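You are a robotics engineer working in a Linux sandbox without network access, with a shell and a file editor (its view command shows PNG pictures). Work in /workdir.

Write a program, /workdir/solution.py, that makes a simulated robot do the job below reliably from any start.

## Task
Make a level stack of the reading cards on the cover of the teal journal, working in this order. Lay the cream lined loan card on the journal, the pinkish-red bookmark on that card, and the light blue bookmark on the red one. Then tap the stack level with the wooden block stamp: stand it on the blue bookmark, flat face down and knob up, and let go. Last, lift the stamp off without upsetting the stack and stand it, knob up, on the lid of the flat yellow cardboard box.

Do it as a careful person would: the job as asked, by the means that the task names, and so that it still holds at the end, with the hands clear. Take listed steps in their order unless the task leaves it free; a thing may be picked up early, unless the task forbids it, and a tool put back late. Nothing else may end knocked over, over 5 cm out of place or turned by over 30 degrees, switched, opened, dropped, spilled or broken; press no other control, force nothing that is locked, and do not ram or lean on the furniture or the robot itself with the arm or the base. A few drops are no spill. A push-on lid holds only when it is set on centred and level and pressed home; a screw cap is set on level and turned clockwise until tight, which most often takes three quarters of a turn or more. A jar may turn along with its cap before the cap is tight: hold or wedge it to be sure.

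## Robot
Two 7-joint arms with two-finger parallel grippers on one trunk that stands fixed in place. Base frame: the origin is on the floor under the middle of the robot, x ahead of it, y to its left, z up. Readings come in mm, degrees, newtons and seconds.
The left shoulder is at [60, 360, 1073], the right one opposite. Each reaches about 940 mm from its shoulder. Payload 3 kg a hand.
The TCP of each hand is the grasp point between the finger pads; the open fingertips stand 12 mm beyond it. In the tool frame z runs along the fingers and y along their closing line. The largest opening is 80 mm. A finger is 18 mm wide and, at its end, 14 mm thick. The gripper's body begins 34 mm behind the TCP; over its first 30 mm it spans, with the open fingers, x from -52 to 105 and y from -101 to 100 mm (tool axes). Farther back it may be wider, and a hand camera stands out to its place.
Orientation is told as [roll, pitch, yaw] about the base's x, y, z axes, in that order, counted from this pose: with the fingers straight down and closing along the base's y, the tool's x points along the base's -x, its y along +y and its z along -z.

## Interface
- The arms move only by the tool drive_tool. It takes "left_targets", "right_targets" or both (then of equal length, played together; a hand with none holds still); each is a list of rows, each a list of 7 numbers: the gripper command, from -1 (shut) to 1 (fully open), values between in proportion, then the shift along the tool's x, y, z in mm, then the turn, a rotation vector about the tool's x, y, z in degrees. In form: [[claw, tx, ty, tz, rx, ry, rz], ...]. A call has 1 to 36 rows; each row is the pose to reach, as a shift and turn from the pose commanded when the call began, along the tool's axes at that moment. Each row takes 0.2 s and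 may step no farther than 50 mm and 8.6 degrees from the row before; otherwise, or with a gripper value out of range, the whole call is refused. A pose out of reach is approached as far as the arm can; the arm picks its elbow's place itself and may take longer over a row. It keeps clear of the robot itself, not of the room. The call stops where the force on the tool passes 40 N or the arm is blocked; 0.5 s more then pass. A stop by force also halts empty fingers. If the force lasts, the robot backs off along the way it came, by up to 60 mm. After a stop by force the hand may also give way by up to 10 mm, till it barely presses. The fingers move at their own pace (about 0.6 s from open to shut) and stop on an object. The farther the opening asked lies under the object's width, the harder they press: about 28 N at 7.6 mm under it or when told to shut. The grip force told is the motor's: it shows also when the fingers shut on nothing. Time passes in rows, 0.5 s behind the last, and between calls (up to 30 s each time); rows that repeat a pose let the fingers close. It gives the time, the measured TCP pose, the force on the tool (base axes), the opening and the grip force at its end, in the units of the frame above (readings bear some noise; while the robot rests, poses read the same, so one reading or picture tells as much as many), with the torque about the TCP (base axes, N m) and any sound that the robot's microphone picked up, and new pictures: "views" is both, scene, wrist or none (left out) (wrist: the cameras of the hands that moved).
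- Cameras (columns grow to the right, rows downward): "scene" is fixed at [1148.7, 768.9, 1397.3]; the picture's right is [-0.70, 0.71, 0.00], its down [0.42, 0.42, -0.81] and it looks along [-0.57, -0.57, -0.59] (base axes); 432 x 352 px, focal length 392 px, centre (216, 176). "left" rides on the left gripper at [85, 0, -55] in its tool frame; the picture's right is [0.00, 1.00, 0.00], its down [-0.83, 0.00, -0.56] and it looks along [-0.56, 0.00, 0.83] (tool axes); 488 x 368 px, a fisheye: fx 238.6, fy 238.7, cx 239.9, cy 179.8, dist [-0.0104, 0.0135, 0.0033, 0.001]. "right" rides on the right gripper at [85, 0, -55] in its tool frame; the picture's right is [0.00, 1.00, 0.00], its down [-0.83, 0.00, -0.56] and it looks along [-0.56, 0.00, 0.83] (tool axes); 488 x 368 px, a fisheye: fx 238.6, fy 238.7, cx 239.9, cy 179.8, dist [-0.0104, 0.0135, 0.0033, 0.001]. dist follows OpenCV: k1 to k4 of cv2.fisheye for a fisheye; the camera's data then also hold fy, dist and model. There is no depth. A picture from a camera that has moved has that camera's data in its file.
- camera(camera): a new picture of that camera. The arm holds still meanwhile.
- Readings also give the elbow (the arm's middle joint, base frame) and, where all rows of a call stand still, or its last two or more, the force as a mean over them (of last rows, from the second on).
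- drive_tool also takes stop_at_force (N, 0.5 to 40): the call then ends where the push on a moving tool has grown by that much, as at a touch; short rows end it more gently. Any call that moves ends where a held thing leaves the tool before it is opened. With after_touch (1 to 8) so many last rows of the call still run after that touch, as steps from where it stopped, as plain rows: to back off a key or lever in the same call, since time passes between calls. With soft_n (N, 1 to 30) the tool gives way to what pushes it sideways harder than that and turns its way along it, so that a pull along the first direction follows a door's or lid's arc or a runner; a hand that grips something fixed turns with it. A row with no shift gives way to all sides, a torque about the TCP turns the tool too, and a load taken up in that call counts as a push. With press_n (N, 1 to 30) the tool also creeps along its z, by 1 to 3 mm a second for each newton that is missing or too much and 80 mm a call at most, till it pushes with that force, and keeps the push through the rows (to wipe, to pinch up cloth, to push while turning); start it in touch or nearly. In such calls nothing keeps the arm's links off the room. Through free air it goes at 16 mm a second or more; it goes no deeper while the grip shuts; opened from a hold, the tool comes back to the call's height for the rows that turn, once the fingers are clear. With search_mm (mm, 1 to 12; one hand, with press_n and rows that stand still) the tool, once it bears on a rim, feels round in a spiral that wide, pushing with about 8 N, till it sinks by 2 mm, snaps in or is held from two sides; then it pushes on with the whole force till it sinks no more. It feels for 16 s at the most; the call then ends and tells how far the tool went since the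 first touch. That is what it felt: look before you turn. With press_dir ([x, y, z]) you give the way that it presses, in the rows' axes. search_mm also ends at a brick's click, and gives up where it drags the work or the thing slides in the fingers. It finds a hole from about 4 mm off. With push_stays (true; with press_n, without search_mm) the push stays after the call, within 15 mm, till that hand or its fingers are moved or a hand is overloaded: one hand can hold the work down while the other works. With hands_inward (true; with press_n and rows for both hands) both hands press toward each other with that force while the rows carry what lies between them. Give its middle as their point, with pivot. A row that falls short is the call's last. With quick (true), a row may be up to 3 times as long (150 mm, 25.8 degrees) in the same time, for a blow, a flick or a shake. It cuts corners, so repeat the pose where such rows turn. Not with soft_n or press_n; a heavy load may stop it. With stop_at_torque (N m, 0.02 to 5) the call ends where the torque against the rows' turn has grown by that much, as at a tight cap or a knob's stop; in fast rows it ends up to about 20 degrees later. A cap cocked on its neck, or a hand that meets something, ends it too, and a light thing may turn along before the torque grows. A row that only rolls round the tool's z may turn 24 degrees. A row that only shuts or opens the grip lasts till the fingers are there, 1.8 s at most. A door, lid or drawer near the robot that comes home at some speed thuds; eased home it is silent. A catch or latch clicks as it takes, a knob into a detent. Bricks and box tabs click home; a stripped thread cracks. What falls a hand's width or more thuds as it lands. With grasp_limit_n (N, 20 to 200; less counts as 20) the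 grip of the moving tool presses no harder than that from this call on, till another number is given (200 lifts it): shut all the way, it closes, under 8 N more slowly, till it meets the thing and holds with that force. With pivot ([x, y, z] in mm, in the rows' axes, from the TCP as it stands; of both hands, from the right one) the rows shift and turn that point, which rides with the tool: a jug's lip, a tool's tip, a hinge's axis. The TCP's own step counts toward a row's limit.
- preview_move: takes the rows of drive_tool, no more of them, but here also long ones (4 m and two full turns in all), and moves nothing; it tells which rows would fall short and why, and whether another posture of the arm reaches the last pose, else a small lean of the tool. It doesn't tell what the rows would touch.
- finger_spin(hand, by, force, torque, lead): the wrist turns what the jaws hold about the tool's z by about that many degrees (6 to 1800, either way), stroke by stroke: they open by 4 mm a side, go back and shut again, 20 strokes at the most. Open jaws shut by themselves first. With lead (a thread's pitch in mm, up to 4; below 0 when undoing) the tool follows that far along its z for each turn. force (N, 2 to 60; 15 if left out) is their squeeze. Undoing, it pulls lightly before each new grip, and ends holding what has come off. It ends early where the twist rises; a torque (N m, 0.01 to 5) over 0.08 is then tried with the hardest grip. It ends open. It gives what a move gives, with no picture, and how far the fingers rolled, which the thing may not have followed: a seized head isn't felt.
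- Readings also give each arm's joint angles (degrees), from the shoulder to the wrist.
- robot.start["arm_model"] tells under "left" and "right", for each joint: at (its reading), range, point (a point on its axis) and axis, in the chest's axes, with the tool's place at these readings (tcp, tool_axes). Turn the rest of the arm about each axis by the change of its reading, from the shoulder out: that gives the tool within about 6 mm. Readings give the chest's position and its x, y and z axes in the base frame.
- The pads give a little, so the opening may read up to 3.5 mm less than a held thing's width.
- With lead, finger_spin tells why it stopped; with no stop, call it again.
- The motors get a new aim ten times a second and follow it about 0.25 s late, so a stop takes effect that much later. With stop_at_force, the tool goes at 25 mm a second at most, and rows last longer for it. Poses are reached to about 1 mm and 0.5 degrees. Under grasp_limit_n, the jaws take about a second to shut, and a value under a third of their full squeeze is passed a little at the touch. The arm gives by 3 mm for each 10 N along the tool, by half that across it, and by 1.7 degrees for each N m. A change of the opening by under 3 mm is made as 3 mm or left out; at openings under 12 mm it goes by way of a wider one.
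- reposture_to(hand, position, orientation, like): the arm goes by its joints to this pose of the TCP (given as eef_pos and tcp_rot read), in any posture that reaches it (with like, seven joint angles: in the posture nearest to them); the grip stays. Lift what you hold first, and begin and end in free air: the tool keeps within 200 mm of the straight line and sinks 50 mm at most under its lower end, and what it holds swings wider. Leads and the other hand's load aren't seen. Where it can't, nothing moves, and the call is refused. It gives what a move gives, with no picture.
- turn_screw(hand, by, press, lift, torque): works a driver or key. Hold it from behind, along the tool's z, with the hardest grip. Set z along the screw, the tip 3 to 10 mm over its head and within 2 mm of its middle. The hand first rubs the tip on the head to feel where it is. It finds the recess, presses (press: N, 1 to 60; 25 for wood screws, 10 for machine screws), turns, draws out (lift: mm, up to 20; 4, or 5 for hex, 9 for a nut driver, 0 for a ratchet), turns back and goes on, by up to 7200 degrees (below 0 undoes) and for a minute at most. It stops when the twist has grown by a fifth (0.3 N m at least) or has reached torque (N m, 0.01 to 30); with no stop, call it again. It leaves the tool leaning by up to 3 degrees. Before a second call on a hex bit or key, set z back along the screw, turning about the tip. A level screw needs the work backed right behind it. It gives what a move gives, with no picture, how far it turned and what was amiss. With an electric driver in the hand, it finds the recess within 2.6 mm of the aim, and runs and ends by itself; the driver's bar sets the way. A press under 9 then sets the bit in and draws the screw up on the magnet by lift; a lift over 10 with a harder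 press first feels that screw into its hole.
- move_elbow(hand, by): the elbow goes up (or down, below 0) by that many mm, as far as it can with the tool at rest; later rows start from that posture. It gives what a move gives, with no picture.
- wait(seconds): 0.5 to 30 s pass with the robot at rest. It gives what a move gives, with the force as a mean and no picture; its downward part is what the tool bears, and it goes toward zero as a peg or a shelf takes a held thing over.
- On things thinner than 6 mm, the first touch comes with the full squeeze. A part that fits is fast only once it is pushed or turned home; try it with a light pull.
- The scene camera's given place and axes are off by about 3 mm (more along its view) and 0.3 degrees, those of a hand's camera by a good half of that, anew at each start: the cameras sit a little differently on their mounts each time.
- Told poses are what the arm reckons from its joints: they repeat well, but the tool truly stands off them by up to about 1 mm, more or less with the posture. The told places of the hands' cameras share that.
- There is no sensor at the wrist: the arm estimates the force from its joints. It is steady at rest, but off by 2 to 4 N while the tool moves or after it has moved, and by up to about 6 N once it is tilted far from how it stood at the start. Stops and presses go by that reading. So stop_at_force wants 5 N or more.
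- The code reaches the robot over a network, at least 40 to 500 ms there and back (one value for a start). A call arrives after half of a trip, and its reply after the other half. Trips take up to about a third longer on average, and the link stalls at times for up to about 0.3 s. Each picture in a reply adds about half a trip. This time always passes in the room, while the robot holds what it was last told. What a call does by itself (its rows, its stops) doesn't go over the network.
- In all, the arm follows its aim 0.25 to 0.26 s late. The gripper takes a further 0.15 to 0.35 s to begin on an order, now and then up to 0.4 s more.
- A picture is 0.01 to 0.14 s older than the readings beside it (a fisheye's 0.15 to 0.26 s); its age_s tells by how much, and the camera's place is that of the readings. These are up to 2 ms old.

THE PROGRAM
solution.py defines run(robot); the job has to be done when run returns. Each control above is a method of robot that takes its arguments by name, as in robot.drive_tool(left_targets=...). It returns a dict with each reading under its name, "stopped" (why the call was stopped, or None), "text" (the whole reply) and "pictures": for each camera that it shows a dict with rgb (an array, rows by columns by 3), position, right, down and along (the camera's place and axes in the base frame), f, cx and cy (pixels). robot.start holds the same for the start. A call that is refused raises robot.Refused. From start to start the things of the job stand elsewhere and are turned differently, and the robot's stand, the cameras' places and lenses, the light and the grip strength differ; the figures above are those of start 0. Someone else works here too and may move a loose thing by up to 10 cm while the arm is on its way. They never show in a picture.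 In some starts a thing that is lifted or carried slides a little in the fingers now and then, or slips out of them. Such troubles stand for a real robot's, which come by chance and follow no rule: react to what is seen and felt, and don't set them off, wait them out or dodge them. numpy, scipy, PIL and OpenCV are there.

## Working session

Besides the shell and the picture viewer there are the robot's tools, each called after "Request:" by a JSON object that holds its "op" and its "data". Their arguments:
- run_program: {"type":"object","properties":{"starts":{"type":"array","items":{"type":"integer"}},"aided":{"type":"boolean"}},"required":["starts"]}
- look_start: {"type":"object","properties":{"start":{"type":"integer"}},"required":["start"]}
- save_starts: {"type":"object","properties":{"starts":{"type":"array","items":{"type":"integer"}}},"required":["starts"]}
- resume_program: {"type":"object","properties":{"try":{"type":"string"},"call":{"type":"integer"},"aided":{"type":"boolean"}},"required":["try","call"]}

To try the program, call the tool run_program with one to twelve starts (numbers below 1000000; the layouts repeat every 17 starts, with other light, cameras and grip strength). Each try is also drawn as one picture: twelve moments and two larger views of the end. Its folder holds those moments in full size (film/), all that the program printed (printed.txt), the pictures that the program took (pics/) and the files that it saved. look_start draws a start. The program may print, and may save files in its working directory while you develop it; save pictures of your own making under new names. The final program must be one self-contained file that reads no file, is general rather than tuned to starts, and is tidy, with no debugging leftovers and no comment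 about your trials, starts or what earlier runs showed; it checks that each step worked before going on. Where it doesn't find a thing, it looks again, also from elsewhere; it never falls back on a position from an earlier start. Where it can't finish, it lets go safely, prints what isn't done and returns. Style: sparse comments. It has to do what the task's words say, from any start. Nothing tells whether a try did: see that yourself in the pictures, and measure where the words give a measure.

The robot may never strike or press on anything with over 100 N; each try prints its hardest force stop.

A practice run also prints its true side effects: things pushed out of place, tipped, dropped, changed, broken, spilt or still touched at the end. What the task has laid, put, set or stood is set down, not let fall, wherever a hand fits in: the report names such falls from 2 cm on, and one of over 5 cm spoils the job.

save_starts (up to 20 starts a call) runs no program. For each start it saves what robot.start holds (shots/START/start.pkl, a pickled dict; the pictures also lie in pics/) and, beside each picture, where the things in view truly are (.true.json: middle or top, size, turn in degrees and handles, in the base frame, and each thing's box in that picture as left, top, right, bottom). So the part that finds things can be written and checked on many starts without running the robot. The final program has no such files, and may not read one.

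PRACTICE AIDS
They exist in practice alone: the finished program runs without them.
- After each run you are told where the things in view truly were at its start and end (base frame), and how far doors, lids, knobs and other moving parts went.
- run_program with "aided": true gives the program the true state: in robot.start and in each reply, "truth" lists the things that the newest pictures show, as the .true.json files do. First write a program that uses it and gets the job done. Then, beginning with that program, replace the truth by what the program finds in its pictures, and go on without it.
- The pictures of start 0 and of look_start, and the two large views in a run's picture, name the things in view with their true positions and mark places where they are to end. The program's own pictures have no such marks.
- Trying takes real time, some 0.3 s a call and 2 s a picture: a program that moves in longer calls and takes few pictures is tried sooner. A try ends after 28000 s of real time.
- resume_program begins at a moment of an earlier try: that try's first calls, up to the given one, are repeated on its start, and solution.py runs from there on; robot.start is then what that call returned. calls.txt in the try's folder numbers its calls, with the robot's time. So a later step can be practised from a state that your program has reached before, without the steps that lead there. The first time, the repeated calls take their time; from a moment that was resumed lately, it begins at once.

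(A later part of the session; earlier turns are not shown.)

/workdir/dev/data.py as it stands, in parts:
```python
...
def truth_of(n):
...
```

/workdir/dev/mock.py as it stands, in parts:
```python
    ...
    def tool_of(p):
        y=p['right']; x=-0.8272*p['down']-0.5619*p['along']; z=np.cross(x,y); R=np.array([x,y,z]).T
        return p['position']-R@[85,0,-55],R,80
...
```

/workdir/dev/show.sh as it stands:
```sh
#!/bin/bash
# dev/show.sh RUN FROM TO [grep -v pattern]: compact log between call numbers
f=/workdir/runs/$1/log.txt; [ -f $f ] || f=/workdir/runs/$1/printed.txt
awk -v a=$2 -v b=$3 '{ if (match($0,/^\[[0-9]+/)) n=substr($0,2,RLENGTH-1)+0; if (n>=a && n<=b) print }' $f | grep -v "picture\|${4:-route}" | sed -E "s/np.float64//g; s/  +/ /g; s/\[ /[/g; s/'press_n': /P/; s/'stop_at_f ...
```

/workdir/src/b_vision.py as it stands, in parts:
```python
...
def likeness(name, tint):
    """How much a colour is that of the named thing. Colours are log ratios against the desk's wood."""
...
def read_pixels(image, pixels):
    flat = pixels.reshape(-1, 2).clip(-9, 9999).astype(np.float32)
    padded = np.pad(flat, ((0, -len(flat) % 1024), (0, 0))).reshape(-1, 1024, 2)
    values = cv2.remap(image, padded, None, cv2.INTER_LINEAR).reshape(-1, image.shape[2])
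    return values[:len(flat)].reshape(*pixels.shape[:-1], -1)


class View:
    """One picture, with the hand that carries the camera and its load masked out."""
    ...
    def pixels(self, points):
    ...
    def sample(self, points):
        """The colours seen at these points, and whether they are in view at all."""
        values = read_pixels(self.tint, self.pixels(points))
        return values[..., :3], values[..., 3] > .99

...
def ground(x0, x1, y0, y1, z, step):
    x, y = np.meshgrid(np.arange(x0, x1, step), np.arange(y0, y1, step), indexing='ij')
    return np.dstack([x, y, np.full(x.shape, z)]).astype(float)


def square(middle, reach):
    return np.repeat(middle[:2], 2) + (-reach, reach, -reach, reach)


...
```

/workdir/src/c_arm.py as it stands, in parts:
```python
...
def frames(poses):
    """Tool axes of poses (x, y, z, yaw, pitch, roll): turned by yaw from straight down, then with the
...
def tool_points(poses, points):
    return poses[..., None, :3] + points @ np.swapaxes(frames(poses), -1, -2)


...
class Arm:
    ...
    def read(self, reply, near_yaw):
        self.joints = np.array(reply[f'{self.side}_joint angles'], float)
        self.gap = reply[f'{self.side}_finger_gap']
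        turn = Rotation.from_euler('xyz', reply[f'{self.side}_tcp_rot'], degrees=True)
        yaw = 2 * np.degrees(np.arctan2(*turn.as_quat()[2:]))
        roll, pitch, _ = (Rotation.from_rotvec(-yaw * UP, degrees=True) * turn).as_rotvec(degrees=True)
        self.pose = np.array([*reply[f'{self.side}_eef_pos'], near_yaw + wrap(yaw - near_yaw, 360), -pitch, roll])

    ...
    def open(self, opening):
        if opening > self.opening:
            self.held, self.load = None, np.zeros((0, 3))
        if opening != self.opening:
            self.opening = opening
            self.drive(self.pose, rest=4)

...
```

```bash
cd /workdir && dev/show.sh 012_start35 68 80 'stamp 0'; echo;  dev/show.sh 012_start36 70 80 'stamp 0'; echo;  dev/show.sh 012_start37 78 88 'stamp 0'
```

```text
[68] l 5 [566.6 127.6 897.5 23.6 0.1 -44.6] gap 79.9 F [1 0 -1] q [29 14 -7 133 95 31 -39] 
[68] route 2 [[567, 128, 898, 24], [518, 208, 954, 24], [470, 289, 1010, 24]] 1.5 252.0
[69] l 11 [468.8 288.1 1009.2 23.6 0.1 -44.7] gap 79.9 F [0 0 0] q [17 -23 -17 158 59 40 -22] 
[69] left reposture [449.8 288.1 1009.8 -0 -0.1 0.1] [8 -22 2 151 1 51 10] like [10 -22 0 151 0 51 10] None
[69] route 1 [[450, 288, 1010, -0], [522, 176, 935, -11], [595, 63, 860, -21]] 1.5 205.0
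[70] l 13 [595.4 62.8 861.3 -21 -0 -0.2] gap 79.9 F [0 0 0] q [19 28 10 114 -7 39 12] 
[71] flat journal 0.77 0.61 [594.2 62.6 760 ] 113.8
[71] flat card 0.8 0.85 [590.7 69.6 777.5] 113.4
[71] DONE 1
[71] plan red left 1.8 [0 0 12 0 0 0] 52 [591 70 778] -67
[71] route 1 [[595, 63, 861, -21], [595, -15, 852, -11], [594, -92, 842, -0]] 0.9 165.0
[72] l 9 [593 -92 841 -0.7 -0 0.2] gap 79.9 F [0 2 0] q [35 43 6 90 -6 47 43] 
[73] l 5 [593 -91.9 841 -0.7 -0 0.2] gap 52 F [0 1 0] q [35 43 6 90 -6 47 43] 
[74] flat red 0.73 0.86 [593.3 -92.2 760 ] -0.1
[75] l 1 [593.4 -92.2 828.1 -0.1 0.1 -0.3] gap 52 F [-1 0 0] q [35 44 6 90 -6 46 44] 
[76] l 11 {S6} [593.8 -92.3 777.8 -0.2 0 0.3] gap 52 F [1 1 0] q [36 50 6 88 -7 42 44] 
[77] l 8 {S5} [593.8 -92.2 772.6 -0.2 -0 0.2] gap 52 F [1 1 1] q [36 50 6 88 -7 42 44] T6
[78] l 1 [593.8 -92.2 772.6 -0.1 0 0.2] gap 51.8 F [1 1 1] q [36 50 6 88 -7 42 44] 
[79] l 5 [593.7 -92.2 772.6 -0.1 0 0.2] gap 0 F [0 0 0] q [36 50 6 88 -7 42 44] 
[79] Setback: the fingers missed the red
[80] l 5 [593.7 -92.2 772.6 -0.1 0 0.2] gap 59.6 F [0 1 0] q [36 50 6 88 -7 42 44] 

[70] r 13 [468.4 -170.3 1011.1 -168.3 0.1 45.2] gap 80 F [-2 1 0] q [-10 1 50 130 -40 79 -133] 
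[70] right reposture [450.1 -170.4 1010 0 -0 -0.1] [26 -15 -0 145 -0 50 26] like [26 -15 -0 145 -0 50 26] None
[70] route 1 [[450, -170, 1010, 0], [516, -66, 935, 6], [582, 39, 860, 12]] 1.4 224.0
[71] r 13 [581.6 40.1 861 12 0.2 0.1] gap 80 F [-2 0 0] q [33 34 5 103 -4 43 28] 
[72] flat journal 0.84 0.99 [582.9 38.9 760.2] 102.5
[72] flat card 0.78 1 [578.4 40.8 777.7] 102.5
[72] DONE 1
[72] plan red right 2.3 [0 0 12 0 0 0] 52 [578 41 778] 102
[72] route 1 [[582, 40, 861, 12], [655, -28, 852, 47], [728, -97, 842, 82]] 1.1 55.0
[73] r 15 [728.1 -97.4 842 81.5 -0 0 ] gap 80 F [-1 0 0] q [10 47 15 84 -14 51 -52] 
[74] r 5 [728 -97.2 842 81.5 -0 0 ] gap 52 F [-1 -1 0] q [10 47 15 84 -14 51 -52] 
[75] flat red 0.86 1 [729.3 -98.3 760.2] 81.6
[76] r 1 [729.1 -98.4 826.7 81.5 -0 0 ] gap 52 F [-1 0 0] q [10 49 15 84 -15 50 -52] 
[77] r 10 {S6} [729.7 -98.1 778.4 81.9 -0.1 0.1] gap 52 F [-1 0 1] q [10 54 14 82 -16 46 -52] 
[78] r 9 {S5} [729.8 -98.6 775.1 81.9 -0.1 0.1] gap 52 F [-1 1 1] q [10 54 14 82 -16 46 -52] T5
[79] r 6 {S5} [729.5 -98.6 775 81.9 -0.1 0 ] gap 52 F [-2 0 1] q [10 54 14 82 -16 46 -52] T3
[79] Setback: the fingers met something beside the red
[80] r 5 [729.5 -98.7 775.1 81.9 -0.1 0.1] gap 60 F [-2 1 1] q [10 54 14 82 -16 46 -52] 

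[78] l 5 [681.8 -41.2 791.5 -98.5 0.5 0.3] gap 51.8 F [-1 -1 3] q [18 57 21 75 -22 51 -55] 
[79] l 8 [681 -41.5 861.3 -98.5 0.5 0.3] gap 51.8 F [0 0 0] q [17 50 22 77 -20 56 -56] 
[80] flat journal 0.72 0.98 [679.8 -43.9 760.2] 82.0
[80] flat red 0.85 1 [681.9 -40.4 778.5] 81.3
[80] DONE 2
[80] plan blue left 4.6 [40 0 12 180 0 0] 52 [682 -40 782] 81
[80] route 1 [[681, -42, 861, -98], [660, -100, 852, -80], [638, -158, 842, -62]] 0.7 109.0
[81] l 11 [638.5 -157.3 841.8 -62.5 -0.4 0 ] gap 51.8 F [0 0 1] q [33 60 16 60 -16 62 -14] 
[82] flat blue 0.86 1 [658.3 -193.7 760.2] 117.5
[83] l 1 [640 -158.4 827.1 -62.5 0 0.3] gap 51.8 F [-1 -1 2] q [33 62 15 59 -16 61 -14] 
[84] l 10 {S6} [639.2 -158.7 778.2 -62.5 0.3 -0.1] gap 51.8 F [0 -1 2] q [33 67 15 57 -16 58 -15] 
[85] l 9 {S5} [639.6 -158.5 772.6 -62.5 -0.1 -0.3] gap 51.8 F [-1 -1 3] q [34 68 15 55 -16 58 -15] T7
[86] l 1 [639.7 -158.4 772.7 -62.5 -0.1 -0.4] gap 51.8 F [-1 -1 3] q [34 68 15 55 -16 58 -15] 
[87] l 5 [639.8 -158.3 772.7 -62.5 -0.1 -0.4] gap 0 F [0 -1 2] q [34 68 15 55 -16 58 -15] 
[87] Setback: the fingers missed the blue
[88] l 5 [639.8 -158.3 772.7 -62.5 -0.1 -0.4] gap 60 F [0 -1 2] q [34 68 15 55 -16 58 -15] 
```

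```bash
cd /workdir && for r in 35 36; do grep "flat red\|Setback\|DONE" runs/012_start$r/log.txt | sed -E 's/ +/ /g' | cut -c1-100; echo; done; for r in 37 38 43; do grep "flat blue\|Setback\|DONE\|in hand" runs/012_start$r/log.txt | sed -E 's/ +/ /g'| cut -c1-100; echo; done;  grep "flat red\|Setback\|DONE" runs/012_start42/log.txt | sed -E 's/ +/ /g' | cut -c1-100
```

```text
[19 22s] flat red 0.89 0.99 [593.2 -92.2 764. ] -0.3
[24 44s] flat red 0.9 1.0 [594. -92.2 760. ] -0.3
[71 156s] DONE 1
[74 161s] flat red 0.73 0.86 [593.3 -92.2 760. ] -0.1
[79 170s] Setback: the fingers missed the red
[102 205s] flat red 0.92 1.0 [ 687.4 -105.1 760. ] -0.4
[106 220s] flat red 0.88 1.0 [ 690.6 -103. 760. ] -0.6
[114 234s] flat red 0.82 0.92 [591.1 66.4 798.7] 114.8
[121 244s] flat red 0.88 1.0 [597.1 65.6 778.3] 113.3
[121 244s] DONE 2
[138 273s] DONE 3
[156 310s] DONE 4
[178 363s] DONE 5

[19 25s] flat red 0.82 0.96 [726. -97.6 764. ] 81.6
[24 47s] flat red 0.84 0.96 [728.1 -96.6 760.2] 81.6
[72 172s] DONE 1
[75 178s] flat red 0.86 1.0 [729.3 -98.3 760.2] 81.6
[79 186s] Setback: the fingers met something beside the red
[102 223s] flat red 0.86 0.97 [ 746.8 -174.5 760.2] 82.6
[105 234s] flat red 0.87 1.0 [ 747.7 -176.3 760.2] 82.5
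[113 249s] flat red 0.84 0.92 [573.9 41.5 797.9] 102.4
[120 261s] flat red 0.89 1.0 [575.5 38.3 778.5] 102.4
[120 261s] DONE 2
[137 292s] DONE 3
[153 324s] DONE 4
[172 365s] DONE 5

[19 22s] flat blue 0.72 0.95 [ 656.2 -194.2 763. ] 117.6
[24 43s] flat blue 0.76 0.97 [ 656.9 -193.7 760.2] 117.6
[62 138s] DONE 1
[73 158s] in hand 0.3 -0.2 179.9 was [ 0. 0. 12. 180. 0. 0.]
[80 168s] DONE 2
[82 172s] flat blue 0.86 1.0 [ 658.3 -193.7 760.2] 117.5
[87 181s] Setback: the fingers missed the blue
[111 218s] flat blue 0.81 0.99 [ 647.1 -252.1 760.2] 117.9
[115 232s] flat blue 0.72 1.0 [ 648.9 -252.5 760.2] 118.0
[123 246s] flat blue 0.69 0.92 [681.2 -40.4 802. ] 80.5
[123 246s] in hand 0.1 0.1 0.4 was [ 0. 0. 12. 0. 0. 0.]
[130 256s] flat blue 0.78 1.0 [678. -41.8 781.5] 81.3
[130 256s] DONE 3
[147 293s] DONE 4
[168 338s] flat blue 0.76 1.0 [676.5 -40.7 781.5] 81.4
[168 338s] DONE 5

[19 23s] flat blue 0.83 0.97 [ 692.2 -179. 765. ] 115.5
[24 44s] flat blue 0.86 0.99 [ 694.4 -178.2 760.1] 115.7
[104 238s] DONE 1
[115 259s] in hand -41.0 -0.9 180.3 was [-43.1 0. 13.9 180. -15. 0. ]
[122 269s] DONE 2
[124 273s] flat blue 0.88 1.0 [ 695.5 -175.1 760.1] 116.2
[126 275s] flat blue 0.87 1.0 [ 695.1 -175.4 760.1] 116.2
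[133 288s] Setback: the blue slipped from the fingers
[156 322s] flat blue 0.88 0.99 [679. -63.7 760.1] 107.8
[159 336s] flat blue 0.89 1.0 [679.5 -62.4 760.1] 107.9
[166 350s] Setback: the blue slipped from the fingers
[189 385s] flat blue 0.62 0.71 [654.2 154.4 760.1] 90.9
[189 385s] flat blue 0.74 0.97 [660.2 157.4 760.1] 91.2
[189 385s] flat blue 0.83 0.89 [651.4 163. 760.1] 91.0
[189 385s] flat blue 0.79 0.91 [650.8 149.6 760.1] 90.2
[189 385s] flat blue 0.75 0.97 [656.3 137.5 760.1] 92.9
[189 385s] flat blue 0.6 0.67 [664.4 185.3 760.1] 90.3
[189 385s] flat blue 0.75 0.89 [649. 184.5 760.1] 91.1
[189 385s] flat blue 0.58 0.87 [653.4 198.7 760.1] 91.2
[189 385s] Setback: not found: red
[208 419s] flat blue 0.62 0.64 [649.1 158.9 760.1] 91.4
[208 419s] flat blue 0.78 0.95 [657.6 157.8 760.1] 93.0
[208 419s] flat blue 0.79 0.88 [647.7 159.1 760.1] 90.2
[208 419s] flat blue 0.81 0.88 [646.5 155.3 760.1] 89.7
[208 419s] flat blue 0.79 1.0 [649.2 142.6 760.1] 90.7
[208 419s] flat blue 0.73 0.91 [654.7 180.6 760.1] 91.2
[208 419s] flat blue 0.78 0.9 [648.1 178.6 760.1] 91.0
[208 419s] flat blue 0.45 0.3 [647.8 193.2 760.1] 91.9
[208 419s] flat blue 0.88 1.0 [645.4 162.9 781.4] 90.8
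[211 433s] flat blue 0.87 1.0 [648. 161.1 781.4] 90.7
[219 446s] flat blue 0.61 1.0 [646.6 185. 801.6] 88.4
[219 446s] in hand 2.8 1.0 0.4 was [ 3.1 0. 13.9 0. -15. 0. ]
[226 456s] flat blue 0.86 1.0 [647.4 182.3 781.4] 88.7
[226 456s] DONE 3
[244 491s] DONE 4
[266 534s] Setback: the place for the stamp does not keep still
[297 582s] flat blue 0.86 0.97 [645.1 183.7 781.4] 88.5
[315 624s] flat blue 0.87 1.0 [645.9 181.4 781.4] 88.4
[315 624s] DONE 5

[19 22s] flat blue 0.85 0.99 [ 621.1 -216.7 763. ] 32.2
[24 44s] flat blue 0.91 1.0 [ 621.9 -216.9 760.3] 32.2
[84 197s] DONE 1
[103 230s] DONE 2
[108 243s] flat blue 0.88 1.0 [ 623.3 -216.1 760.3] 32.1
[112 251s] Setback: the fingers met something beside the blue
[135 286s] flat blue 0.91 1.0 [ 597.3 -301. 760.3] 31.9
[138 295s] flat blue 0.86 1.0 [ 599. -300.3 760.3] 31.9
[146 312s] flat blue 0.73 0.92 [691.4 -32.5 802.2] 65.2
[146 312s] in hand -0.2 2.3 -0.0 was [ 0. 0. 12. 0. 0. 0.]
[147 314s] Setback: the blue slipped from the fingers
[170 352s] flat blue 0.48 0.49 [700.1 -27.3 760.3] 65.2
[170 352s] flat blue 0.54 0.52 [704.2 -39.4 760.3] 64.2
[170 352s] flat blue 0.7 0.53 [697.2 -41.7 760.3] 65.1
[170 352s] flat blue 0.66 0.58 [695.6 -53. 760.3] 64.8
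[170 352s] flat blue 0.51 0.59 [731.7 -23.6 760.3] 142.8
[170 352s] flat blue 0.8 0.91 [703.1 -23.7 760.3] 65.6
[170 352s] flat blue 0.8 0.91 [695.4 -25.2 760.3] 65.5
[170 352s] flat blue 0.83 0.89 [695.1 -14.5 760.3] 66.1
[170 352s] flat blue 0.72 0.82 [701.1 -6.5 760.3] 65.1
[170 352s] flat blue 0.84 0.97 [690.6 -33.6 781.6] 65.4
[170 352s] DONE 3
[180 378s] Setback: the stamp slipped from the fingers
[203 415s] flat blue 0.87 0.97 [690.3 -33.6 781.6] 65.1
[219 450s] DONE 4
[228 478s] Setback: the stamp slipped from the fingers
[251 516s] Setback: not found: stamp
[270 546s] flat blue 0.85 0.98 [690.1 -34.7 781.6] 65.8
[288 591s] Setback: not found: stamp
[310 625s] flat blue 0.88 0.98 [689.8 -34.3 781.6] 65.6
[310 625s] Setback: not found: stamp

[19 23s] flat red 0.86 0.96 [676.2 -35.8 766. ] 119.4
[24 44s] flat red 0.88 0.97 [678.2 -34.1 760. ] 119.8
[44 95s] Setback: the left arm met something
[66 126s] flat red 0.87 0.95 [678. -33.4 760. ] 119.7
[96 217s] DONE 1
[99 224s] flat red 0.89 1.0 [675.4 -35.9 760. ] 120.1
[106 238s] Setback: the red slipped from the fingers
[129 272s] flat red 0.51 0.52 [ 852. -722.6 760. ] -1.4
[129 272s] flat red 0.81 0.97 [665.1 168.8 760. ] 2.9
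[129 272s] flat red 0.8 0.91 [659. 170.7 760. ] 3.5
[129 272s] flat red 0.77 0.89 [669. 164.1 760. ] 3.0
[129 272s] flat red 0.71 0.9 [662.1 149.6 760. ] 6.8
[129 272s] flat red 0.67 0.8 [680. 206.3 760. ] 7.4
[129 272s] flat red 0.67 0.85 [655.9 203.5 760. ] 6.7
[129 272s] flat red 0.58 0.57 [670.5 213.7 760. ] 3.3
[129 272s] flat red 0.5 0.5 [ 853.7 -722.8 760. ] -1.3
[129 272s] flat red 0.76 0.9 [656.3 174.9 778.3] 2.9
[129 272s] DONE 2
[148 315s] DONE 3
[165 351s] DONE 4
[184 394s] DONE 5
```

```bash
cd /workdir && dev/show.sh 012_start43 140 148 'flat'; echo; dev/show.sh 012_start43 170 181 'flat'; echo; dev/show.sh 012_start43 203 229 'flat'
```

```text
[140] r 10 {S6} [598.8 -300.4 777.8 31.8 -0 -0.1] gap 52.1 F [-2 1 2] q [-6 30 11 127 -14 24 -15] 
[141] r 8 {S5} [599.3 -300.3 772.5 31.8 -0 0 ] gap 52.1 F [0 2 2] q [-6 31 11 127 -15 23 -15] T8
[142] r 1 [597.9 -300 772.6 31.7 -0 -0.1] gap 52.1 F [-1 1 3] q [-6 31 11 127 -15 23 -15] 
[143] r 5 [598.5 -300.4 772.5 31.7 -0 -0.1] gap 34.8 F [-1 2 1] q [-6 31 11 127 -15 23 -15] 
[144] r 4 [598.6 -300.5 797.2 31.7 -0 -0.1] gap 34.8 F [-1 1 1] q [-7 28 12 128 -13 26 -16] 
[144] route 1 [[599, -300, 797, 32], [644, -166, 805, 48], [690, -32, 814, 65]] 23.1 84.0
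[145] r 19 [689.2 -31.7 814.2 65.2 0.1 0.1] gap 34.8 F [0 0 1] q [12 49 20 86 -20 48 -27] 
[146] in hand -0.2 2.3 -0 was [0 0 12 0 0 0]
[147] r 1 [689.2 -30.3 809.9 65.2 0.1 0.1] gap 0 F [-1 0 2] q [12 50 19 86 -20 48 -27] stopped in row 1 (right hand): the held thing left the tool; the commanded pose is 
[147] Setback: the blue slipped from the fingers
[148] r 5 [689.2 -30.4 809.9 65.2 0.1 0.1] gap 60.4 F [-1 0 2] q [12 50 19 86 -20 48 -27] 

[170] stamp 0.42 [738 306.5 760.3 1 ]
[170] DONE 3
[170] plan stamp left 6.9 [0 0 60 60 0 0] 60 [691 -34 785] 245
[170] route 1 [[400, 450, 1050, 0], [569, 378, 970, 31], [738, 306, 890, 61]] 2 80.0
[171] l 15 [737.2 306.7 889.1 61 0.2 0.3] gap 51.9 F [-1 0 -1] q [-2 35 8 96 -6 50 69] 
[172] l 5 [737.2 307 889.4 61 0.2 0.3] gap 59.9 F [-1 -1 -1] q [-2 35 7 96 -6 49 69] 
[173] stamp 0.56 [739 307 760.3 -2 ]
[173] plan stamp left 2.9 [0 0 60 75 0 0] 60 [691 -34 785] 245
[173] route 1 [[737, 307, 889, 61], [738, 307, 890, 67], [738, 307, 890, 73]] 0.1 72.0
[174] l 7 [738.6 306.6 890.7 72.8 -0.1 0 ] gap 59.9 F [-1 -1 -1] q [0 35 5 96 -4 49 80] 
[175] stamp 0.59 [738.5 307.3 760.3 -2 ]
[176] l 1 [738.5 307.5 874.8 73.3 -0.1 -0.1] gap 59.9 F [-3 -1 -1] q [0 36 5 96 -4 48 80] 
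[177] l 11 {S6} [738.3 307.5 820.3 72.8 -0.1 -0.1] gap 59.9 F [-2 0 4] q [0 42 4 96 -4 43 80] 
[178] l 5 [738.4 307.4 820.3 72.8 -0.1 -0.1] gap 23.4 F [-2 0 4] q [0 42 4 96 -4 43 80] 
[179] l 4 [738.6 307.3 845.7 72.8 -0.1 -0.1] gap 23.4 F [-2 -1 0] q [0 39 5 96 -4 45 80] 
[179] route 1 [[739, 307, 846, 73], [715, 137, 855, 17], [691, -34, 865, -40]] 23.7 69.0
[180] l 12 [719.9 173.1 853.3 28.5 0.4 0.3] gap 0 F [-1 -1 1] q [4 40 14 94 -13 47 52] stopped in row 9 (left hand): the held thing left the tool; the commanded pose is n
[180] Setback: the stamp slipped from the fingers
[181] l 5 [720 173 853.2 28.5 0.4 0.3] gap 60.2 F [-2 0 0] q [4 40 14 94 -13 47 52] 

[203] stamp 0.47 [724.5 215.5 760.3 159 ]
[203] plan stamp left 7.2 [0 0 60 270 0 0] 60 [690 -34 785] 65
[203] route 1 [[400, 449, 1049, -0], [562, 332, 970, -56], [724, 216, 890, -111]] 2.2 101.0
[204] l 12 [579.2 320.8 961.7 -61 -0.3 -0.4] gap 60.2 F [-4 -1 1] q [-13 4 17 131 -2 46 -56] 
[205] l 11 [724.9 216.1 891 -110.8 -0 0.2] gap 60.2 F [-1 0 0] q [-8 37 23 96 -18 50 -88] 
[206] stamp 0.53 [724.5 217 760.3 160 ]
[207] l 1 [725 216.4 875.7 -110.2 -0 0.2] gap 60.2 F [-2 0 2] q [-7 38 22 96 -18 49 -87] 
[208] l 12 {S6} [724.2 217.1 820.2 -110.2 -0 0.2] gap 60.2 F [-1 0 1] q [-6 44 20 96 -20 44 -86] 
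[209] l 5 [724.6 216.6 820.5 -109.8 -0.2 0 ] gap 24.1 F [-2 0 1] q [-6 44 20 95 -20 44 -86] 
[210] l 4 [723.9 216.4 845.2 -109.8 -0.2 0 ] gap 24.1 F [-2 0 0] q [-6 41 21 96 -19 46 -86] 
[210] route 1 [[724, 216, 845, -110], [707, 91, 855, -157], [690, -34, 865, -205]] 23.8 77.0
[211] l 19 [690.1 -32.9 865.2 -204.8 0.2 0.2] gap 23.9 F [0 2 0] q [6 56 38 74 -35 62 -157] 
[213] l 1 [689.7 -33.4 860.3 -204.8 -0.1 -0.2] gap 23.9 F [-2 0 1] q [6 56 37 75 -35 61 -156] 
[214] l 2 {S6} [689.3 -31.9 851.4 -204.3 -0.1 -0.1] gap 23.9 F [0 0 3] q [6 57 37 75 -36 60 -156] 
[215] l 9 {S5} [689.7 -33.1 844.2 -204.2 0.2 0.2] gap 23.9 F [-1 -2 0] q [7 58 37 74 -36 60 -156] T9
[216] l 1 [689.7 -33.1 844.2 -204.2 0.2 0.2] gap 23.9 F [-2 -2 0] q [7 58 37 74 -36 60 -156] 
[217] l 5 [689.8 -33.1 844.2 -204.2 0.2 0.2] gap 59.9 F [-2 -2 0] q [7 58 37 74 -36 60 -156] 
[218] l 8 [689.3 -32.7 914.1 -204.3 0.2 0.2] gap 59.9 F [-1 -1 2] q [6 52 39 74 -33 66 -157] 
[219] stamp 0.61 [689 -33.1 784.6 60 ]
[219] DONE 4
[219] plan stamp right 5.7 [0 0 60 75 0 0] 60 [626 -473 782] 284
[219] route 1 [[689, -33, 914, -204], [545, 209, 982, -102], [400, 450, 1050, 0]] 3.2 85.0
[220] l 20 [537.4 223.4 985.4 -96.4 0.2 0.3] gap 59.9 F [-3 -1 1] q [-17 -3 33 135 2 47 -82] 
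[221] l 19 [401.4 450.5 1050.3 -0.1 -0.2 -0.1] gap 59.9 F [-2 -2 1] q [-38 -36 22 154 15 61 -27] 
[221] route 1 [[401, -449, 1050, -0], [545, -241, 982, -23], [689, -33, 915, -45]] 4.6 128.0
[222] r 19 [687.5 -31.9 914.2 -45 -0.3 0 ] gap 60.4 F [-1 1 0] q [-3 45 39 86 -31 60 89] 
[223] stamp 0.66 [686.7 -35.4 784.6 61 ]
[224] r 1 [688.1 -34.8 899.6 -44 0.2 -0.1] gap 60.4 F [-1 1 2] q [-2 46 38 86 -32 59 88] 
[225] r 12 {S6} [687.6 -33.9 844.5 -43.9 0.2 -0.2] gap 60.4 F [-2 -1 2] q [0 50 35 86 -34 54 89] 
[226] r 5 [687.7 -34.2 844.9 -44 -0.1 0 ] gap 23.4 F [-2 -1 1] q [0 50 35 86 -33 54 89] 
[227] r 4 [687.7 -34.2 869.5 -44 -0.1 0 ] gap 23.4 F [-1 0 0] q [-2 49 38 87 -33 56 89] 
[227] route 1 [[688, -34, 870, -44], [657, -253, 866, -37], [626, -473, 862, -31]] 24.1 103.0
[228] r 14 [655.2 -259.2 865.9 -37.2 0.1 0.2] gap 0 F [-1 1 1] q [-30 34 41 114 -32 44 68] stopped in row 14 (right hand): the held thing left the tool; the commanded pos
[228] Setback: the stamp slipped from the fingers
[229] r 5 [655.4 -259.6 866.1 -37.3 0.1 0.1] gap 59.7 F [-1 1 1] q [-30 34 41 114 -32 44 68] 
```

```bash
cd /workdir && dev/show.sh 012_start38 126 134 'flat'; echo; dev/show.sh 012_start38 159 167 'flat'; ls runs/012_start43 | grep -v look; sed -n '178,184p' runs/012_start43/calls.txt | cut -c1-300
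```

```text
[127] l 1 [687.5 -160.9 827.8 -63.9 15.1 0.1] gap 51.7 F [2 0 0] q [27 63 19 63 -14 43 -21] 
[128] l 10 {S6} [694 -172.3 780 -63.9 15.1 -0.5] gap 51.7 F [1 2 -1] q [29 73 18 51 -13 45 -22] 
[129] l 8 {S5} [693.8 -172.2 774.1 -63.9 15 0 ] gap 51.7 F [0 2 0] q [30 73 18 51 -14 44 -22] T7
[130] l 1 [693.9 -172.3 774.1 -63.9 15 0 ] gap 51.7 F [1 1 -1] q [30 73 18 51 -14 44 -22] 
[131] l 5 [693.9 -172.2 774.3 -63.5 15 -0 ] gap 34.8 F [1 1 -1] q [30 73 18 51 -14 44 -22] 
[132] l 4 [694 -172.3 799.5 -63.5 15 -0 ] gap 34.8 F [1 0 -1] q [29 70 18 54 -14 45 -21] 
[132] route 1 [[694, -172, 800, -64], [671, 8, 807, -78], [647, 187, 815, -92]] 22.7 54.0
[133] l 12 [674.5 -27.7 805.7 -75 14.7 -0.2] gap 0 F [0 0 -1] q [10 51 24 91 -14 32 -40] stopped in row 10 (left hand): the held thing left the tool; the commanded pose i
[133] Setback: the blue slipped from the fingers
[134] l 5 [674.5 -27.2 806.1 -74.9 14.6 -0.2] gap 59.9 F [0 1 -1] q [10 51 24 91 -14 32 -40] 

[160] l 1 [679.9 -62.7 827.1 -72.6 0.5 -0.1] gap 51.9 F [2 -1 -1] q [12 59 33 72 -33 58 -23] 
[161] l 10 {S6} [680.1 -62 778.4 -71.8 -0.2 0.1] gap 51.9 F [2 0 0] q [14 64 30 69 -34 56 -22] 
[162] l 9 {S5} [679.3 -62.4 772.2 -71.8 -0.2 0 ] gap 51.9 F [2 0 0] q [14 65 30 69 -34 55 -22] T8
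[163] l 1 [679.4 -62.5 772.2 -71.8 -0.2 0.1] gap 51.9 F [2 0 0] q [14 65 30 69 -34 55 -22] 
[164] l 5 [679.4 -62.5 772.3 -72.2 -0.2 0.1] gap 35 F [2 0 0] q [14 65 30 69 -34 55 -23] 
[165] l 4 [679.4 -62.2 797.5 -72.2 -0.2 0 ] gap 35 F [0 0 -1] q [14 62 31 70 -33 57 -23] 
[165] route 1 [[679, -62, 798, -72], [663, 60, 805, -82], [646, 182, 813, -91]] 23.6 55.0
[166] l 17 [645.2 182.4 813 -91.5 0.3 0.4] gap 25 F [1 0 -1] q [-18 40 36 112 -36 40 -51] stopped in row 16 (left hand): the held thing left the tool; the commanded pose 
[166] Setback: the blue slipped from the fingers
[167] l 5 [645.3 182.4 813 -91.4 0.2 0.3] gap 59.9 F [1 0 -1] q [-18 40 36 112 -36 40 -51] 
calls.txt
film
film.png
log.txt
pics
printed.txt
solution.py
views1.pkl
views2.pkl
views3.pkl
views4.pkl
views5.pkl
views6.pkl
views7.pkl
178 367.6 s camera
179 368.8 s drive_tool
180 371.8 s drive_tool
181 374.4 s drive_tool
182 375.9 s drive_tool
183 378.4 s drive_tool
184 380.8 s drive_tool
```

```bash
cd /workdir && dev/show.sh 012_start38 244 267 'route\|stamp 0'; dev/show.sh 012_start38 267 316 'route\|stamp 0\.[0-3]\|\] [lr] \|flat [jbr][ole]'; echo; dev/show.sh 012_start40 148 175 'route\|stamp 0\.[0-3]'
```

```text
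[244] flat journal 0.7 0.94 [644.8 169.6 760.1] 87.6
[244] DONE 4
[244] plan stamp right 7.7 [0 0 60 105 15 0] 60 [657 -406 782] 272
[245] l 15 [400.2 450.4 1050.6 -0 -0.1 0.2] gap 60.3 F [1 0 0] q [-26 -35 11 154 7 60 -21] 
[246] r 12 [525.3 -106.1 974.8 10.4 8.2 0.1] gap 80 F [1 0 2] q [-25 2 54 135 -7 36 24] 
[247] r 11 [627.7 175.8 911.1 19.3 15 -0 ] gap 80 F [0 0 1] q [18 52 38 76 -46 52 48] 
[248] r 5 [627.7 175.7 910.9 19.3 15 -0.1] gap 60.1 F [0 0 1] q [18 52 38 76 -46 51 48] 
[250] r 1 [632.5 176.7 897.3 17.9 15.1 -0 ] gap 60.1 F [1 1 2] q [19 54 37 75 -46 51 49] 
[251] r 11 {S6} [644.4 181.2 845.3 18 15.1 -0 ] gap 60.1 F [-1 0 1] q [22 61 34 70 -47 49 49] 
[252] r 5 [644.5 180.9 845.2 17.9 15.1 -0 ] gap 23.7 F [-1 0 1] q [22 61 34 70 -47 49 49] 
[253] r 4 [644.3 181.7 869.8 17.9 15.1 -0 ] gap 23.7 F [1 1 1] q [21 59 34 70 -46 50 48] 
[254] r 17 [651.4 -132.7 866.9 17.5 14.9 -0.1] gap 23.1 F [0 1 1] q [-18 34 38 117 -46 27 35] 
[255] r 16 [657.6 -405 861.8 17.4 14.9 -0.1] gap 23.1 F [2 0 1] q [-51 33 43 124 -40 22 3] 
[256] flat box 0.62 0.69 [669.4 -418 760.1] 2.8
[257] r 5 [669.8 -417.7 862.2 17.9 14.9 0 ] gap 23.1 F [-1 2 1] q [-52 35 43 121 -39 24 1] 
[258] flat box 0.59 0.83 [656.4 -405.8 760.1] 92.4
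[259] r 5 [655.8 -406.2 862.1 17.4 15.4 0.1] gap 23.1 F [1 -1 0] q [-52 32 43 125 -39 21 3] 
[260] flat box 0.62 0.69 [669.5 -418.1 760.1] 2.8
[261] r 5 [670.2 -418 862.2 17.4 14.9 0 ] gap 23.1 F [0 2 0] q [-51 34 43 121 -39 24 1] 
[262] flat box 0.6 0.83 [656.5 -406.3 760.1] 92.5
[263] r 5 [656.5 -406.4 862.2 17.9 14.9 0 ] gap 23.1 F [0 1 0] q [-51 32 43 124 -39 22 2] 
[264] flat box 0.62 0.69 [669.6 -417.9 760.1] 2.8
[265] r 5 [669.2 -417.9 862 17.9 14.9 0 ] gap 23.1 F [-2 2 1] q [-51 34 43 122 -38 24 0] 
[266] flat box 0.59 0.85 [656.6 -405.9 760.1] 92.4
[266] Setback: the place for the stamp does not keep still
[267] r 14 [675 -233.8 839.8 18.3 15.1 0 ] gap 23.1 F [2 -1 2] q [-27 37 36 118 -47 23 25] 
[275] stamp 0.7 [673.5 -233.5 760.1 89 ]
[278] right reposture [400.1 -449.4 1050.2 -0.1 -0.1 -0.2] [-14 -34 -0 155 -0 60 -14] like [-15 -34 0 155 0 60 -15] None
[297] stamp 0.51 [672.5 -233 760.1 89 ]
[297] plan stamp right 5.1 [0 0 60 90 0 0] 60 [658 -406 782] 183
[299] stamp 0.69 [673.8 -232.3 760.1 91 ]
[312] stamp 0.67 [661 -399.2 782.1 0 ]
[315] DONE 5

[148] r 12 [751.5 -335.2 862.3 48.4 30 -0.1] gap 24.5 F [-1 0 1] q [-50 54 53 107 -36 23 -34] 
[149] flat box 0.51 0.72 [743.1 -321.3 760.3] 78.4
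[150] r 5 [743.2 -321.2 862.9 48.4 29.9 -0.1] gap 24.5 F [1 0 1] q [-50 53 52 109 -36 21 -32] 
[151] flat box 0.43 0.64 [743.6 -321.2 760.3] 77.7
[152] r 1 [743.8 -320.9 857.9 47.9 29.9 -0.1] gap 24.5 F [0 -1 2] q [-49 53 52 109 -37 20 -32] 
[153] r 2 {S6} [744 -320.8 848.2 47.8 30 -0.2] gap 24.5 F [0 0 1] q [-48 54 50 108 -37 20 -32] 
[154] r 8 {S5} [743.4 -321.7 842.1 47.2 30 0.4] gap 24.5 F [1 0 3] q [-48 54 50 108 -37 19 -31] T7
[155] r 1 [743.4 -321.7 842.1 47.2 30 0.4] gap 24.5 F [1 0 3] q [-48 54 50 108 -37 19 -31] 
[156] r 5 [743.4 -321.7 842.1 47.2 30 0.4] gap 59.4 F [1 0 2] q [-48 54 50 108 -37 19 -31] 
[157] r 8 [719.6 -347.2 902.8 47.2 30 0.4] gap 59.4 F [-1 0 2] q [-59 48 58 115 -33 23 -34] 
[158] stamp 0.58 [740.6 -321.2 782.3 48 ]
[159] r 7 [690.1 -347.3 982.7 47.2 30 0.4] gap 59.4 F [-1 -2 3] q [-71 40 72 122 -27 28 -35] 
[161] r 7 [668.1 -237.6 1033.1 47.2 30 0.4] gap 59.4 F [-1 -1 2] q [-68 32 80 124 -24 28 -24] 
[162] flat box 0.43 0.11 [752.5 -334.5 760.3] 168.9
[163] r 11 [671 -457 1032.2 47.4 30.1 0.3] gap 59.4 F [0 -1 1] q [-89 43 82 119 -26 40 -45] 
[164] flat box 0.46 0.69 [743.7 -321 760.3] 77.8
[165] r 9 [719.1 -347.2 903.4 47.4 30.1 0.3] gap 59.4 F [1 0 2] q [-59 48 59 115 -34 23 -34] 
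[166] r 19 [400.3 -448.9 1050.1 -0.2 -0 0 ] gap 59.4 F [0 1 2] q [-57 -44 39 153 28 66 -38] 
[166] right reposture [400.7 -449.9 1049.9 -0.1 -0 0 ] [-14 -34 -0 155 -0 59 -14] like [-15 -34 0 155 0 59 -15] None
[167] l 19 [780.1 84 866.4 1.9 0.1 0 ] gap 59.4 F [-1 -1 0] q [14 56 12 64 -11 62 28] 
[168] flat journal 0.68 0.89 [781.5 87.6 760.3] 1.8
[168] flat blue 0.88 1 [780.1 85.3 781.6] 1.9
[168] DONE 5
[169] l 19 [400.1 450.6 1051.1 0.1 -0 0.1] gap 59.4 F [0 -1 0] q [-15 -34 0 154 0 60 -15] 
```

```bash
cd /workdir && cat dev/looks.py; OMP_NUM_THREADS=1 python3 dev/looks.py 012_start38 256 258 012_start40 149 162 164
```

```text
import sys,pickle,numpy as np
from PIL import Image
ims=[]
for a in sys.argv[1:]:
    if '_' in a: run=a
    else: ims.append(Image.fromarray(np.asarray(pickle.load(open(f'/workdir/runs/{run}/look{int(a):03d}.pkl','rb'))['picture']['rgb'])))
c=min(3,len(ims)); S=Image.new('RGB',(488*c,368*((len(ims)+c-1)//c)))
for k,i in enumerate(ims): S.paste(i,(488*(k%c),368*(k//c)))
S.save('/workdir/dev/o.png')
```

View /workdir/dev/o.png

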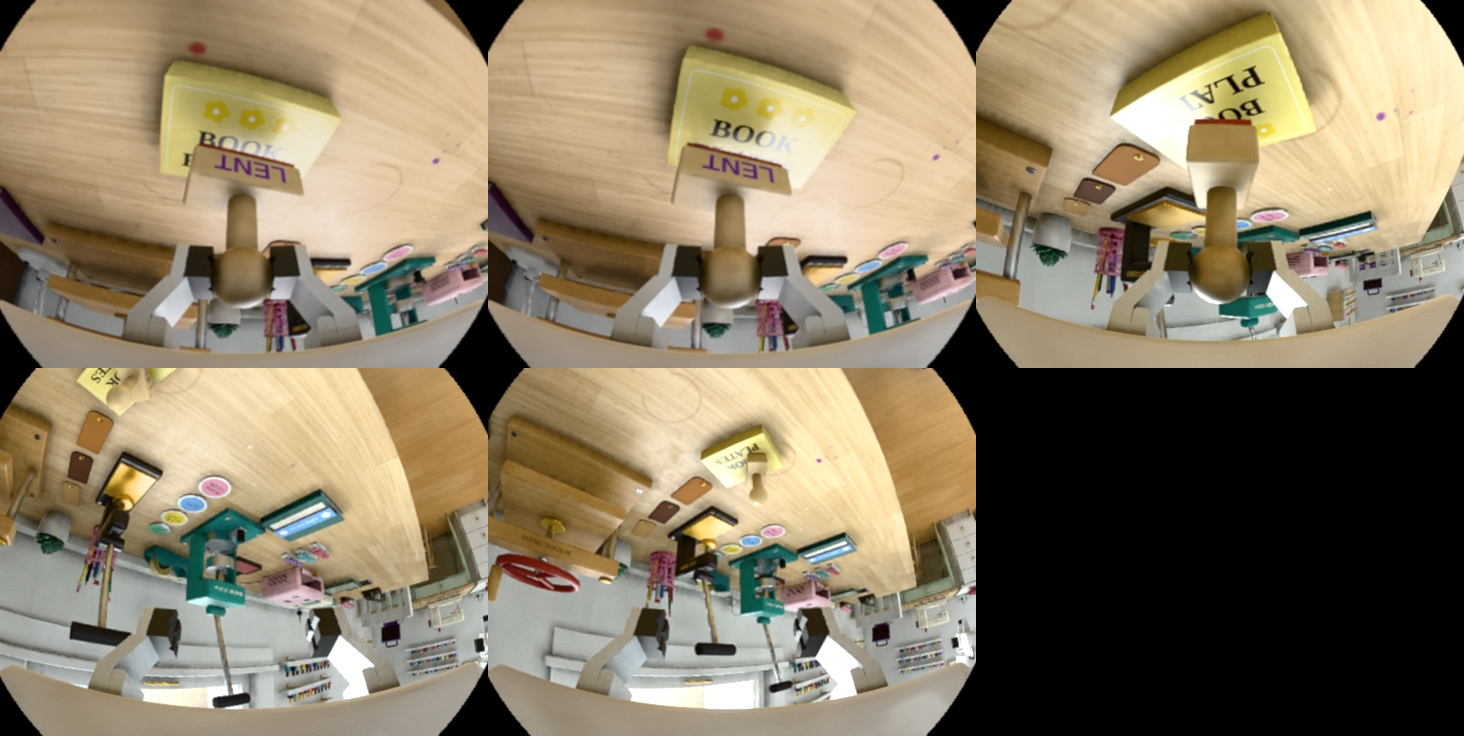

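```bash
cd /workdir && cat dev/t16.py dev/lib.py; cat dev/data.py | head -40; cat dev/t15.py
```

```text
"""Re-run every close-up flat search of the runs and show where the result differs from the log."""
exec(open('/workdir/dev/lib.py').read()); import re
got=[]; dbg=lambda *a: got.append(a); low={}
for run in sorted(glob.glob(f'/workdir/runs/{sys.argv[1]}')):
    text=open(run+('/log.txt' if glob.glob(run+'/log.txt') else '/printed.txt')).read()
    for k,name,sc,sh,at in re.findall(r'\[(\d+) \d+s\] flat (\w+) (\S+) (\S+) \[(.*?)\]',text):
        try: L=pickle.load(open(f'{run}/look{int(k):03d}.pkl','rb'))
        except FileNotFoundError: continue
        at=np.array(at.split(),float)
        if name=='card' and at[2]>770: continue
        v=View(L['picture'],(L['pose'][:3],frames(L['pose']),L['gap']),tool_points(L['pose'],L['load']) if L['held'] and L['held']!=name else None)
        got.clear(); t=find_flat([v],name,square(at,130),at[2])
        if t: low.setdefault(name,[]).append(got[0][2:4])
        if t is None or norm(t.at-at)>2 or got[0][3]<.7: print(run[-2:],k,name,sc,sh,at,'->',got[0][2:] if got else None,'held',L['held'])
print({k:(len(v),np.min(v,0)) for k,v in low.items()})
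import sys,glob,time; sys.path.insert(0,'/workdir/dev')
from data import *
OFFLINE=True
for f in sorted(glob.glob('/workdir/src/*.py'))+['/workdir/dev/debug.py']: exec(compile(open(f).read(),f,'exec'))
from PIL import Image
def survey_sets(pattern='*'):
    """(label, wrist views, scene view, truth)"""
    for n,rs,T in surveys():
        if glob.fnmatch.fnmatch(f'006_start{n}',pattern):
            pics=[r['pictures'][c] for r in rs for c in('left','right')]
            yield f'006_start{n}',[View(p,tool_of(p)) for p in pics],View(rs[0]['pictures']['scene']),T
    for f in sorted(glob.glob(f'/workdir/runs/{pattern}/views1.pkl')):
        pics=pickle.load(open(f,'rb')); n=int(f.split('start')[1].split('/')[0])
        yield f.split('/')[-2],[View(p,tool_of(p)) for p in pics[:-1]],View(pics[-1]),truth_of(n)
def crops(views,at,half=30,scale=3):
    out=[]
    for v in views:
        u=v.pixels(np.array(at,float)); im=cv2.getRectSubPix(np.asarray(v.picture['rgb']),(2*half,2*half),(float(np.clip(u[0],0,487)),float(np.clip(u[1],0,367))))
        if v.sample(np.array([at],float))[1][0]: out.append(cv2.resize(im,None,fx=scale,fy=scale,interpolation=cv2.INTER_CUBIC))
    return out
import pickle,glob,re,json,numpy as np
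def truth_of(n):
    d={}
    for c in ['scene','left','right']:
        for t in json.load(open(f'/workdir/shots/{n%17}/pics/000_{c}.true.json'))['things']:
            d[(t['name'],tuple(t['centre']))]=t
    g=lambda nm:[t for k,t in d.items() if k[0]==nm]
    out={}
    for k,nm,off in (('card','loan card',0),('journal','hand-bound journal',90),('stamp','rubber stamp',0),('box','book plate box',0)):
        t=g(nm)[0]; out[k]=(np.array(t['centre'][:2]),t['yaw']+off)
    b=sorted(g('wooden bookmark'),key=lambda t:t['centre'][1])
    out['blue']=(np.array(b[0]['centre'][:2]),b[0]['yaw']); out['red']=(np.array(b[1]['centre'][:2]),b[1]['yaw'])
    return out
def surveys():
    for f in sorted(glob.glob('/workdir/runs/*/survey.pkl')):
        n=int(re.search(r'start(\d+)',f).group(1))
        yield n,pickle.load(open(f,'rb')),truth_of(n)
def loadpic(path):
    from PIL import Image
    p={k:(np.array(v) if isinstance(v,list) else v) for k,v in json.load(open(path[:-4]+'.json')).items()}
    p['rgb']=np.array(Image.open(path).convert('RGB')); return p
def tool_of(p,gap=80):
    y=p['right']; x=-0.8272*p['down']-0.5619*p['along']; z=np.cross(x,y); R=np.array([x,y,z]).T
    return p['position']-R@[85,0,-55],R,gap
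exec(open('/workdir/dev/lib.py').read())
got=[]; dbg=lambda *a: got.append(a)
names=sys.argv[2].split(',')
for lab,V,S,T in survey_sets(sys.argv[1]):
    out=[]
    for name in names:
        got.clear(); s,t=match_flat(V,name,WHOLE_DESK,760.); g=got[0] if got else (0,0,0,0)
        single=[match_flat([v],name,WHOLE_DESK,760.) for v in V]
        ok=[s for s,t in single if t and norm(t.at[:2]-T[name][0])<15]; bad=[s for s,t in single if t and norm(t.at[:2]-T[name][0])>=15]
        out.append('%s %.2f/%.2f e%s s%.2f'%(name[:2],g[2],g[3],t and round(norm(t.at[:2]-T[name][0])),max(ok or [0]))+(' BAD%.2f'%max(bad) if bad else ''))
    print(lab[-2:],' | '.join(out).replace('0.','.'))
```

```bash
cd /workdir && cat >> dev/lib.py <<'P'
def look(run,k,mask=True):
    L=pickle.load(open(glob.glob(f'/workdir/runs/{run}/look{int(k):03d}.pkl')[0],'rb'))
    return View(L['picture'],(L['pose'][:3],frames(L['pose']),L['gap']),tool_points(L['pose'],L['load']) if L['held'] and mask else None),L
def survey_of(run,k):
    pics=pickle.load(open(glob.glob(f'/workdir/runs/{run}/views{k}.pkl')[0],'rb'))
    return [View(p,tool_of(p)) for p in pics[:-1]],View(pics[-1])
P
cat > /tmp/t.py <<'P'
exec(open('/workdir/dev/lib.py').read())
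rows=[]
for run,k in (('012*38',256),('012*40',149),('012*40',151),('012*40',164)):
    v,L=look(run,k); T=truth_of(int(run[-2:]))['box']; at=np.array([*T[0],782.])
    pts=ground(*square(at,90),782,.75); tint,seen=v.sample(pts)
    rgb=read_pixels(np.asarray(v.picture['rgb'],np.float32),v.pixels(pts))
    g=lambda a:np.dstack([a*255,a*255,np.where(seen,a*255,120)])
    rows.append(np.vstack([rgb,g(likeness('box',tint)*seen),g(likeness('card',tint)*seen)]))
Image.fromarray(np.hstack(rows).astype(np.uint8)).save('/workdir/dev/o.png')
P
OMP_NUM_THREADS=1 python3 /tmp/t.py
```

```text
(no output)
```

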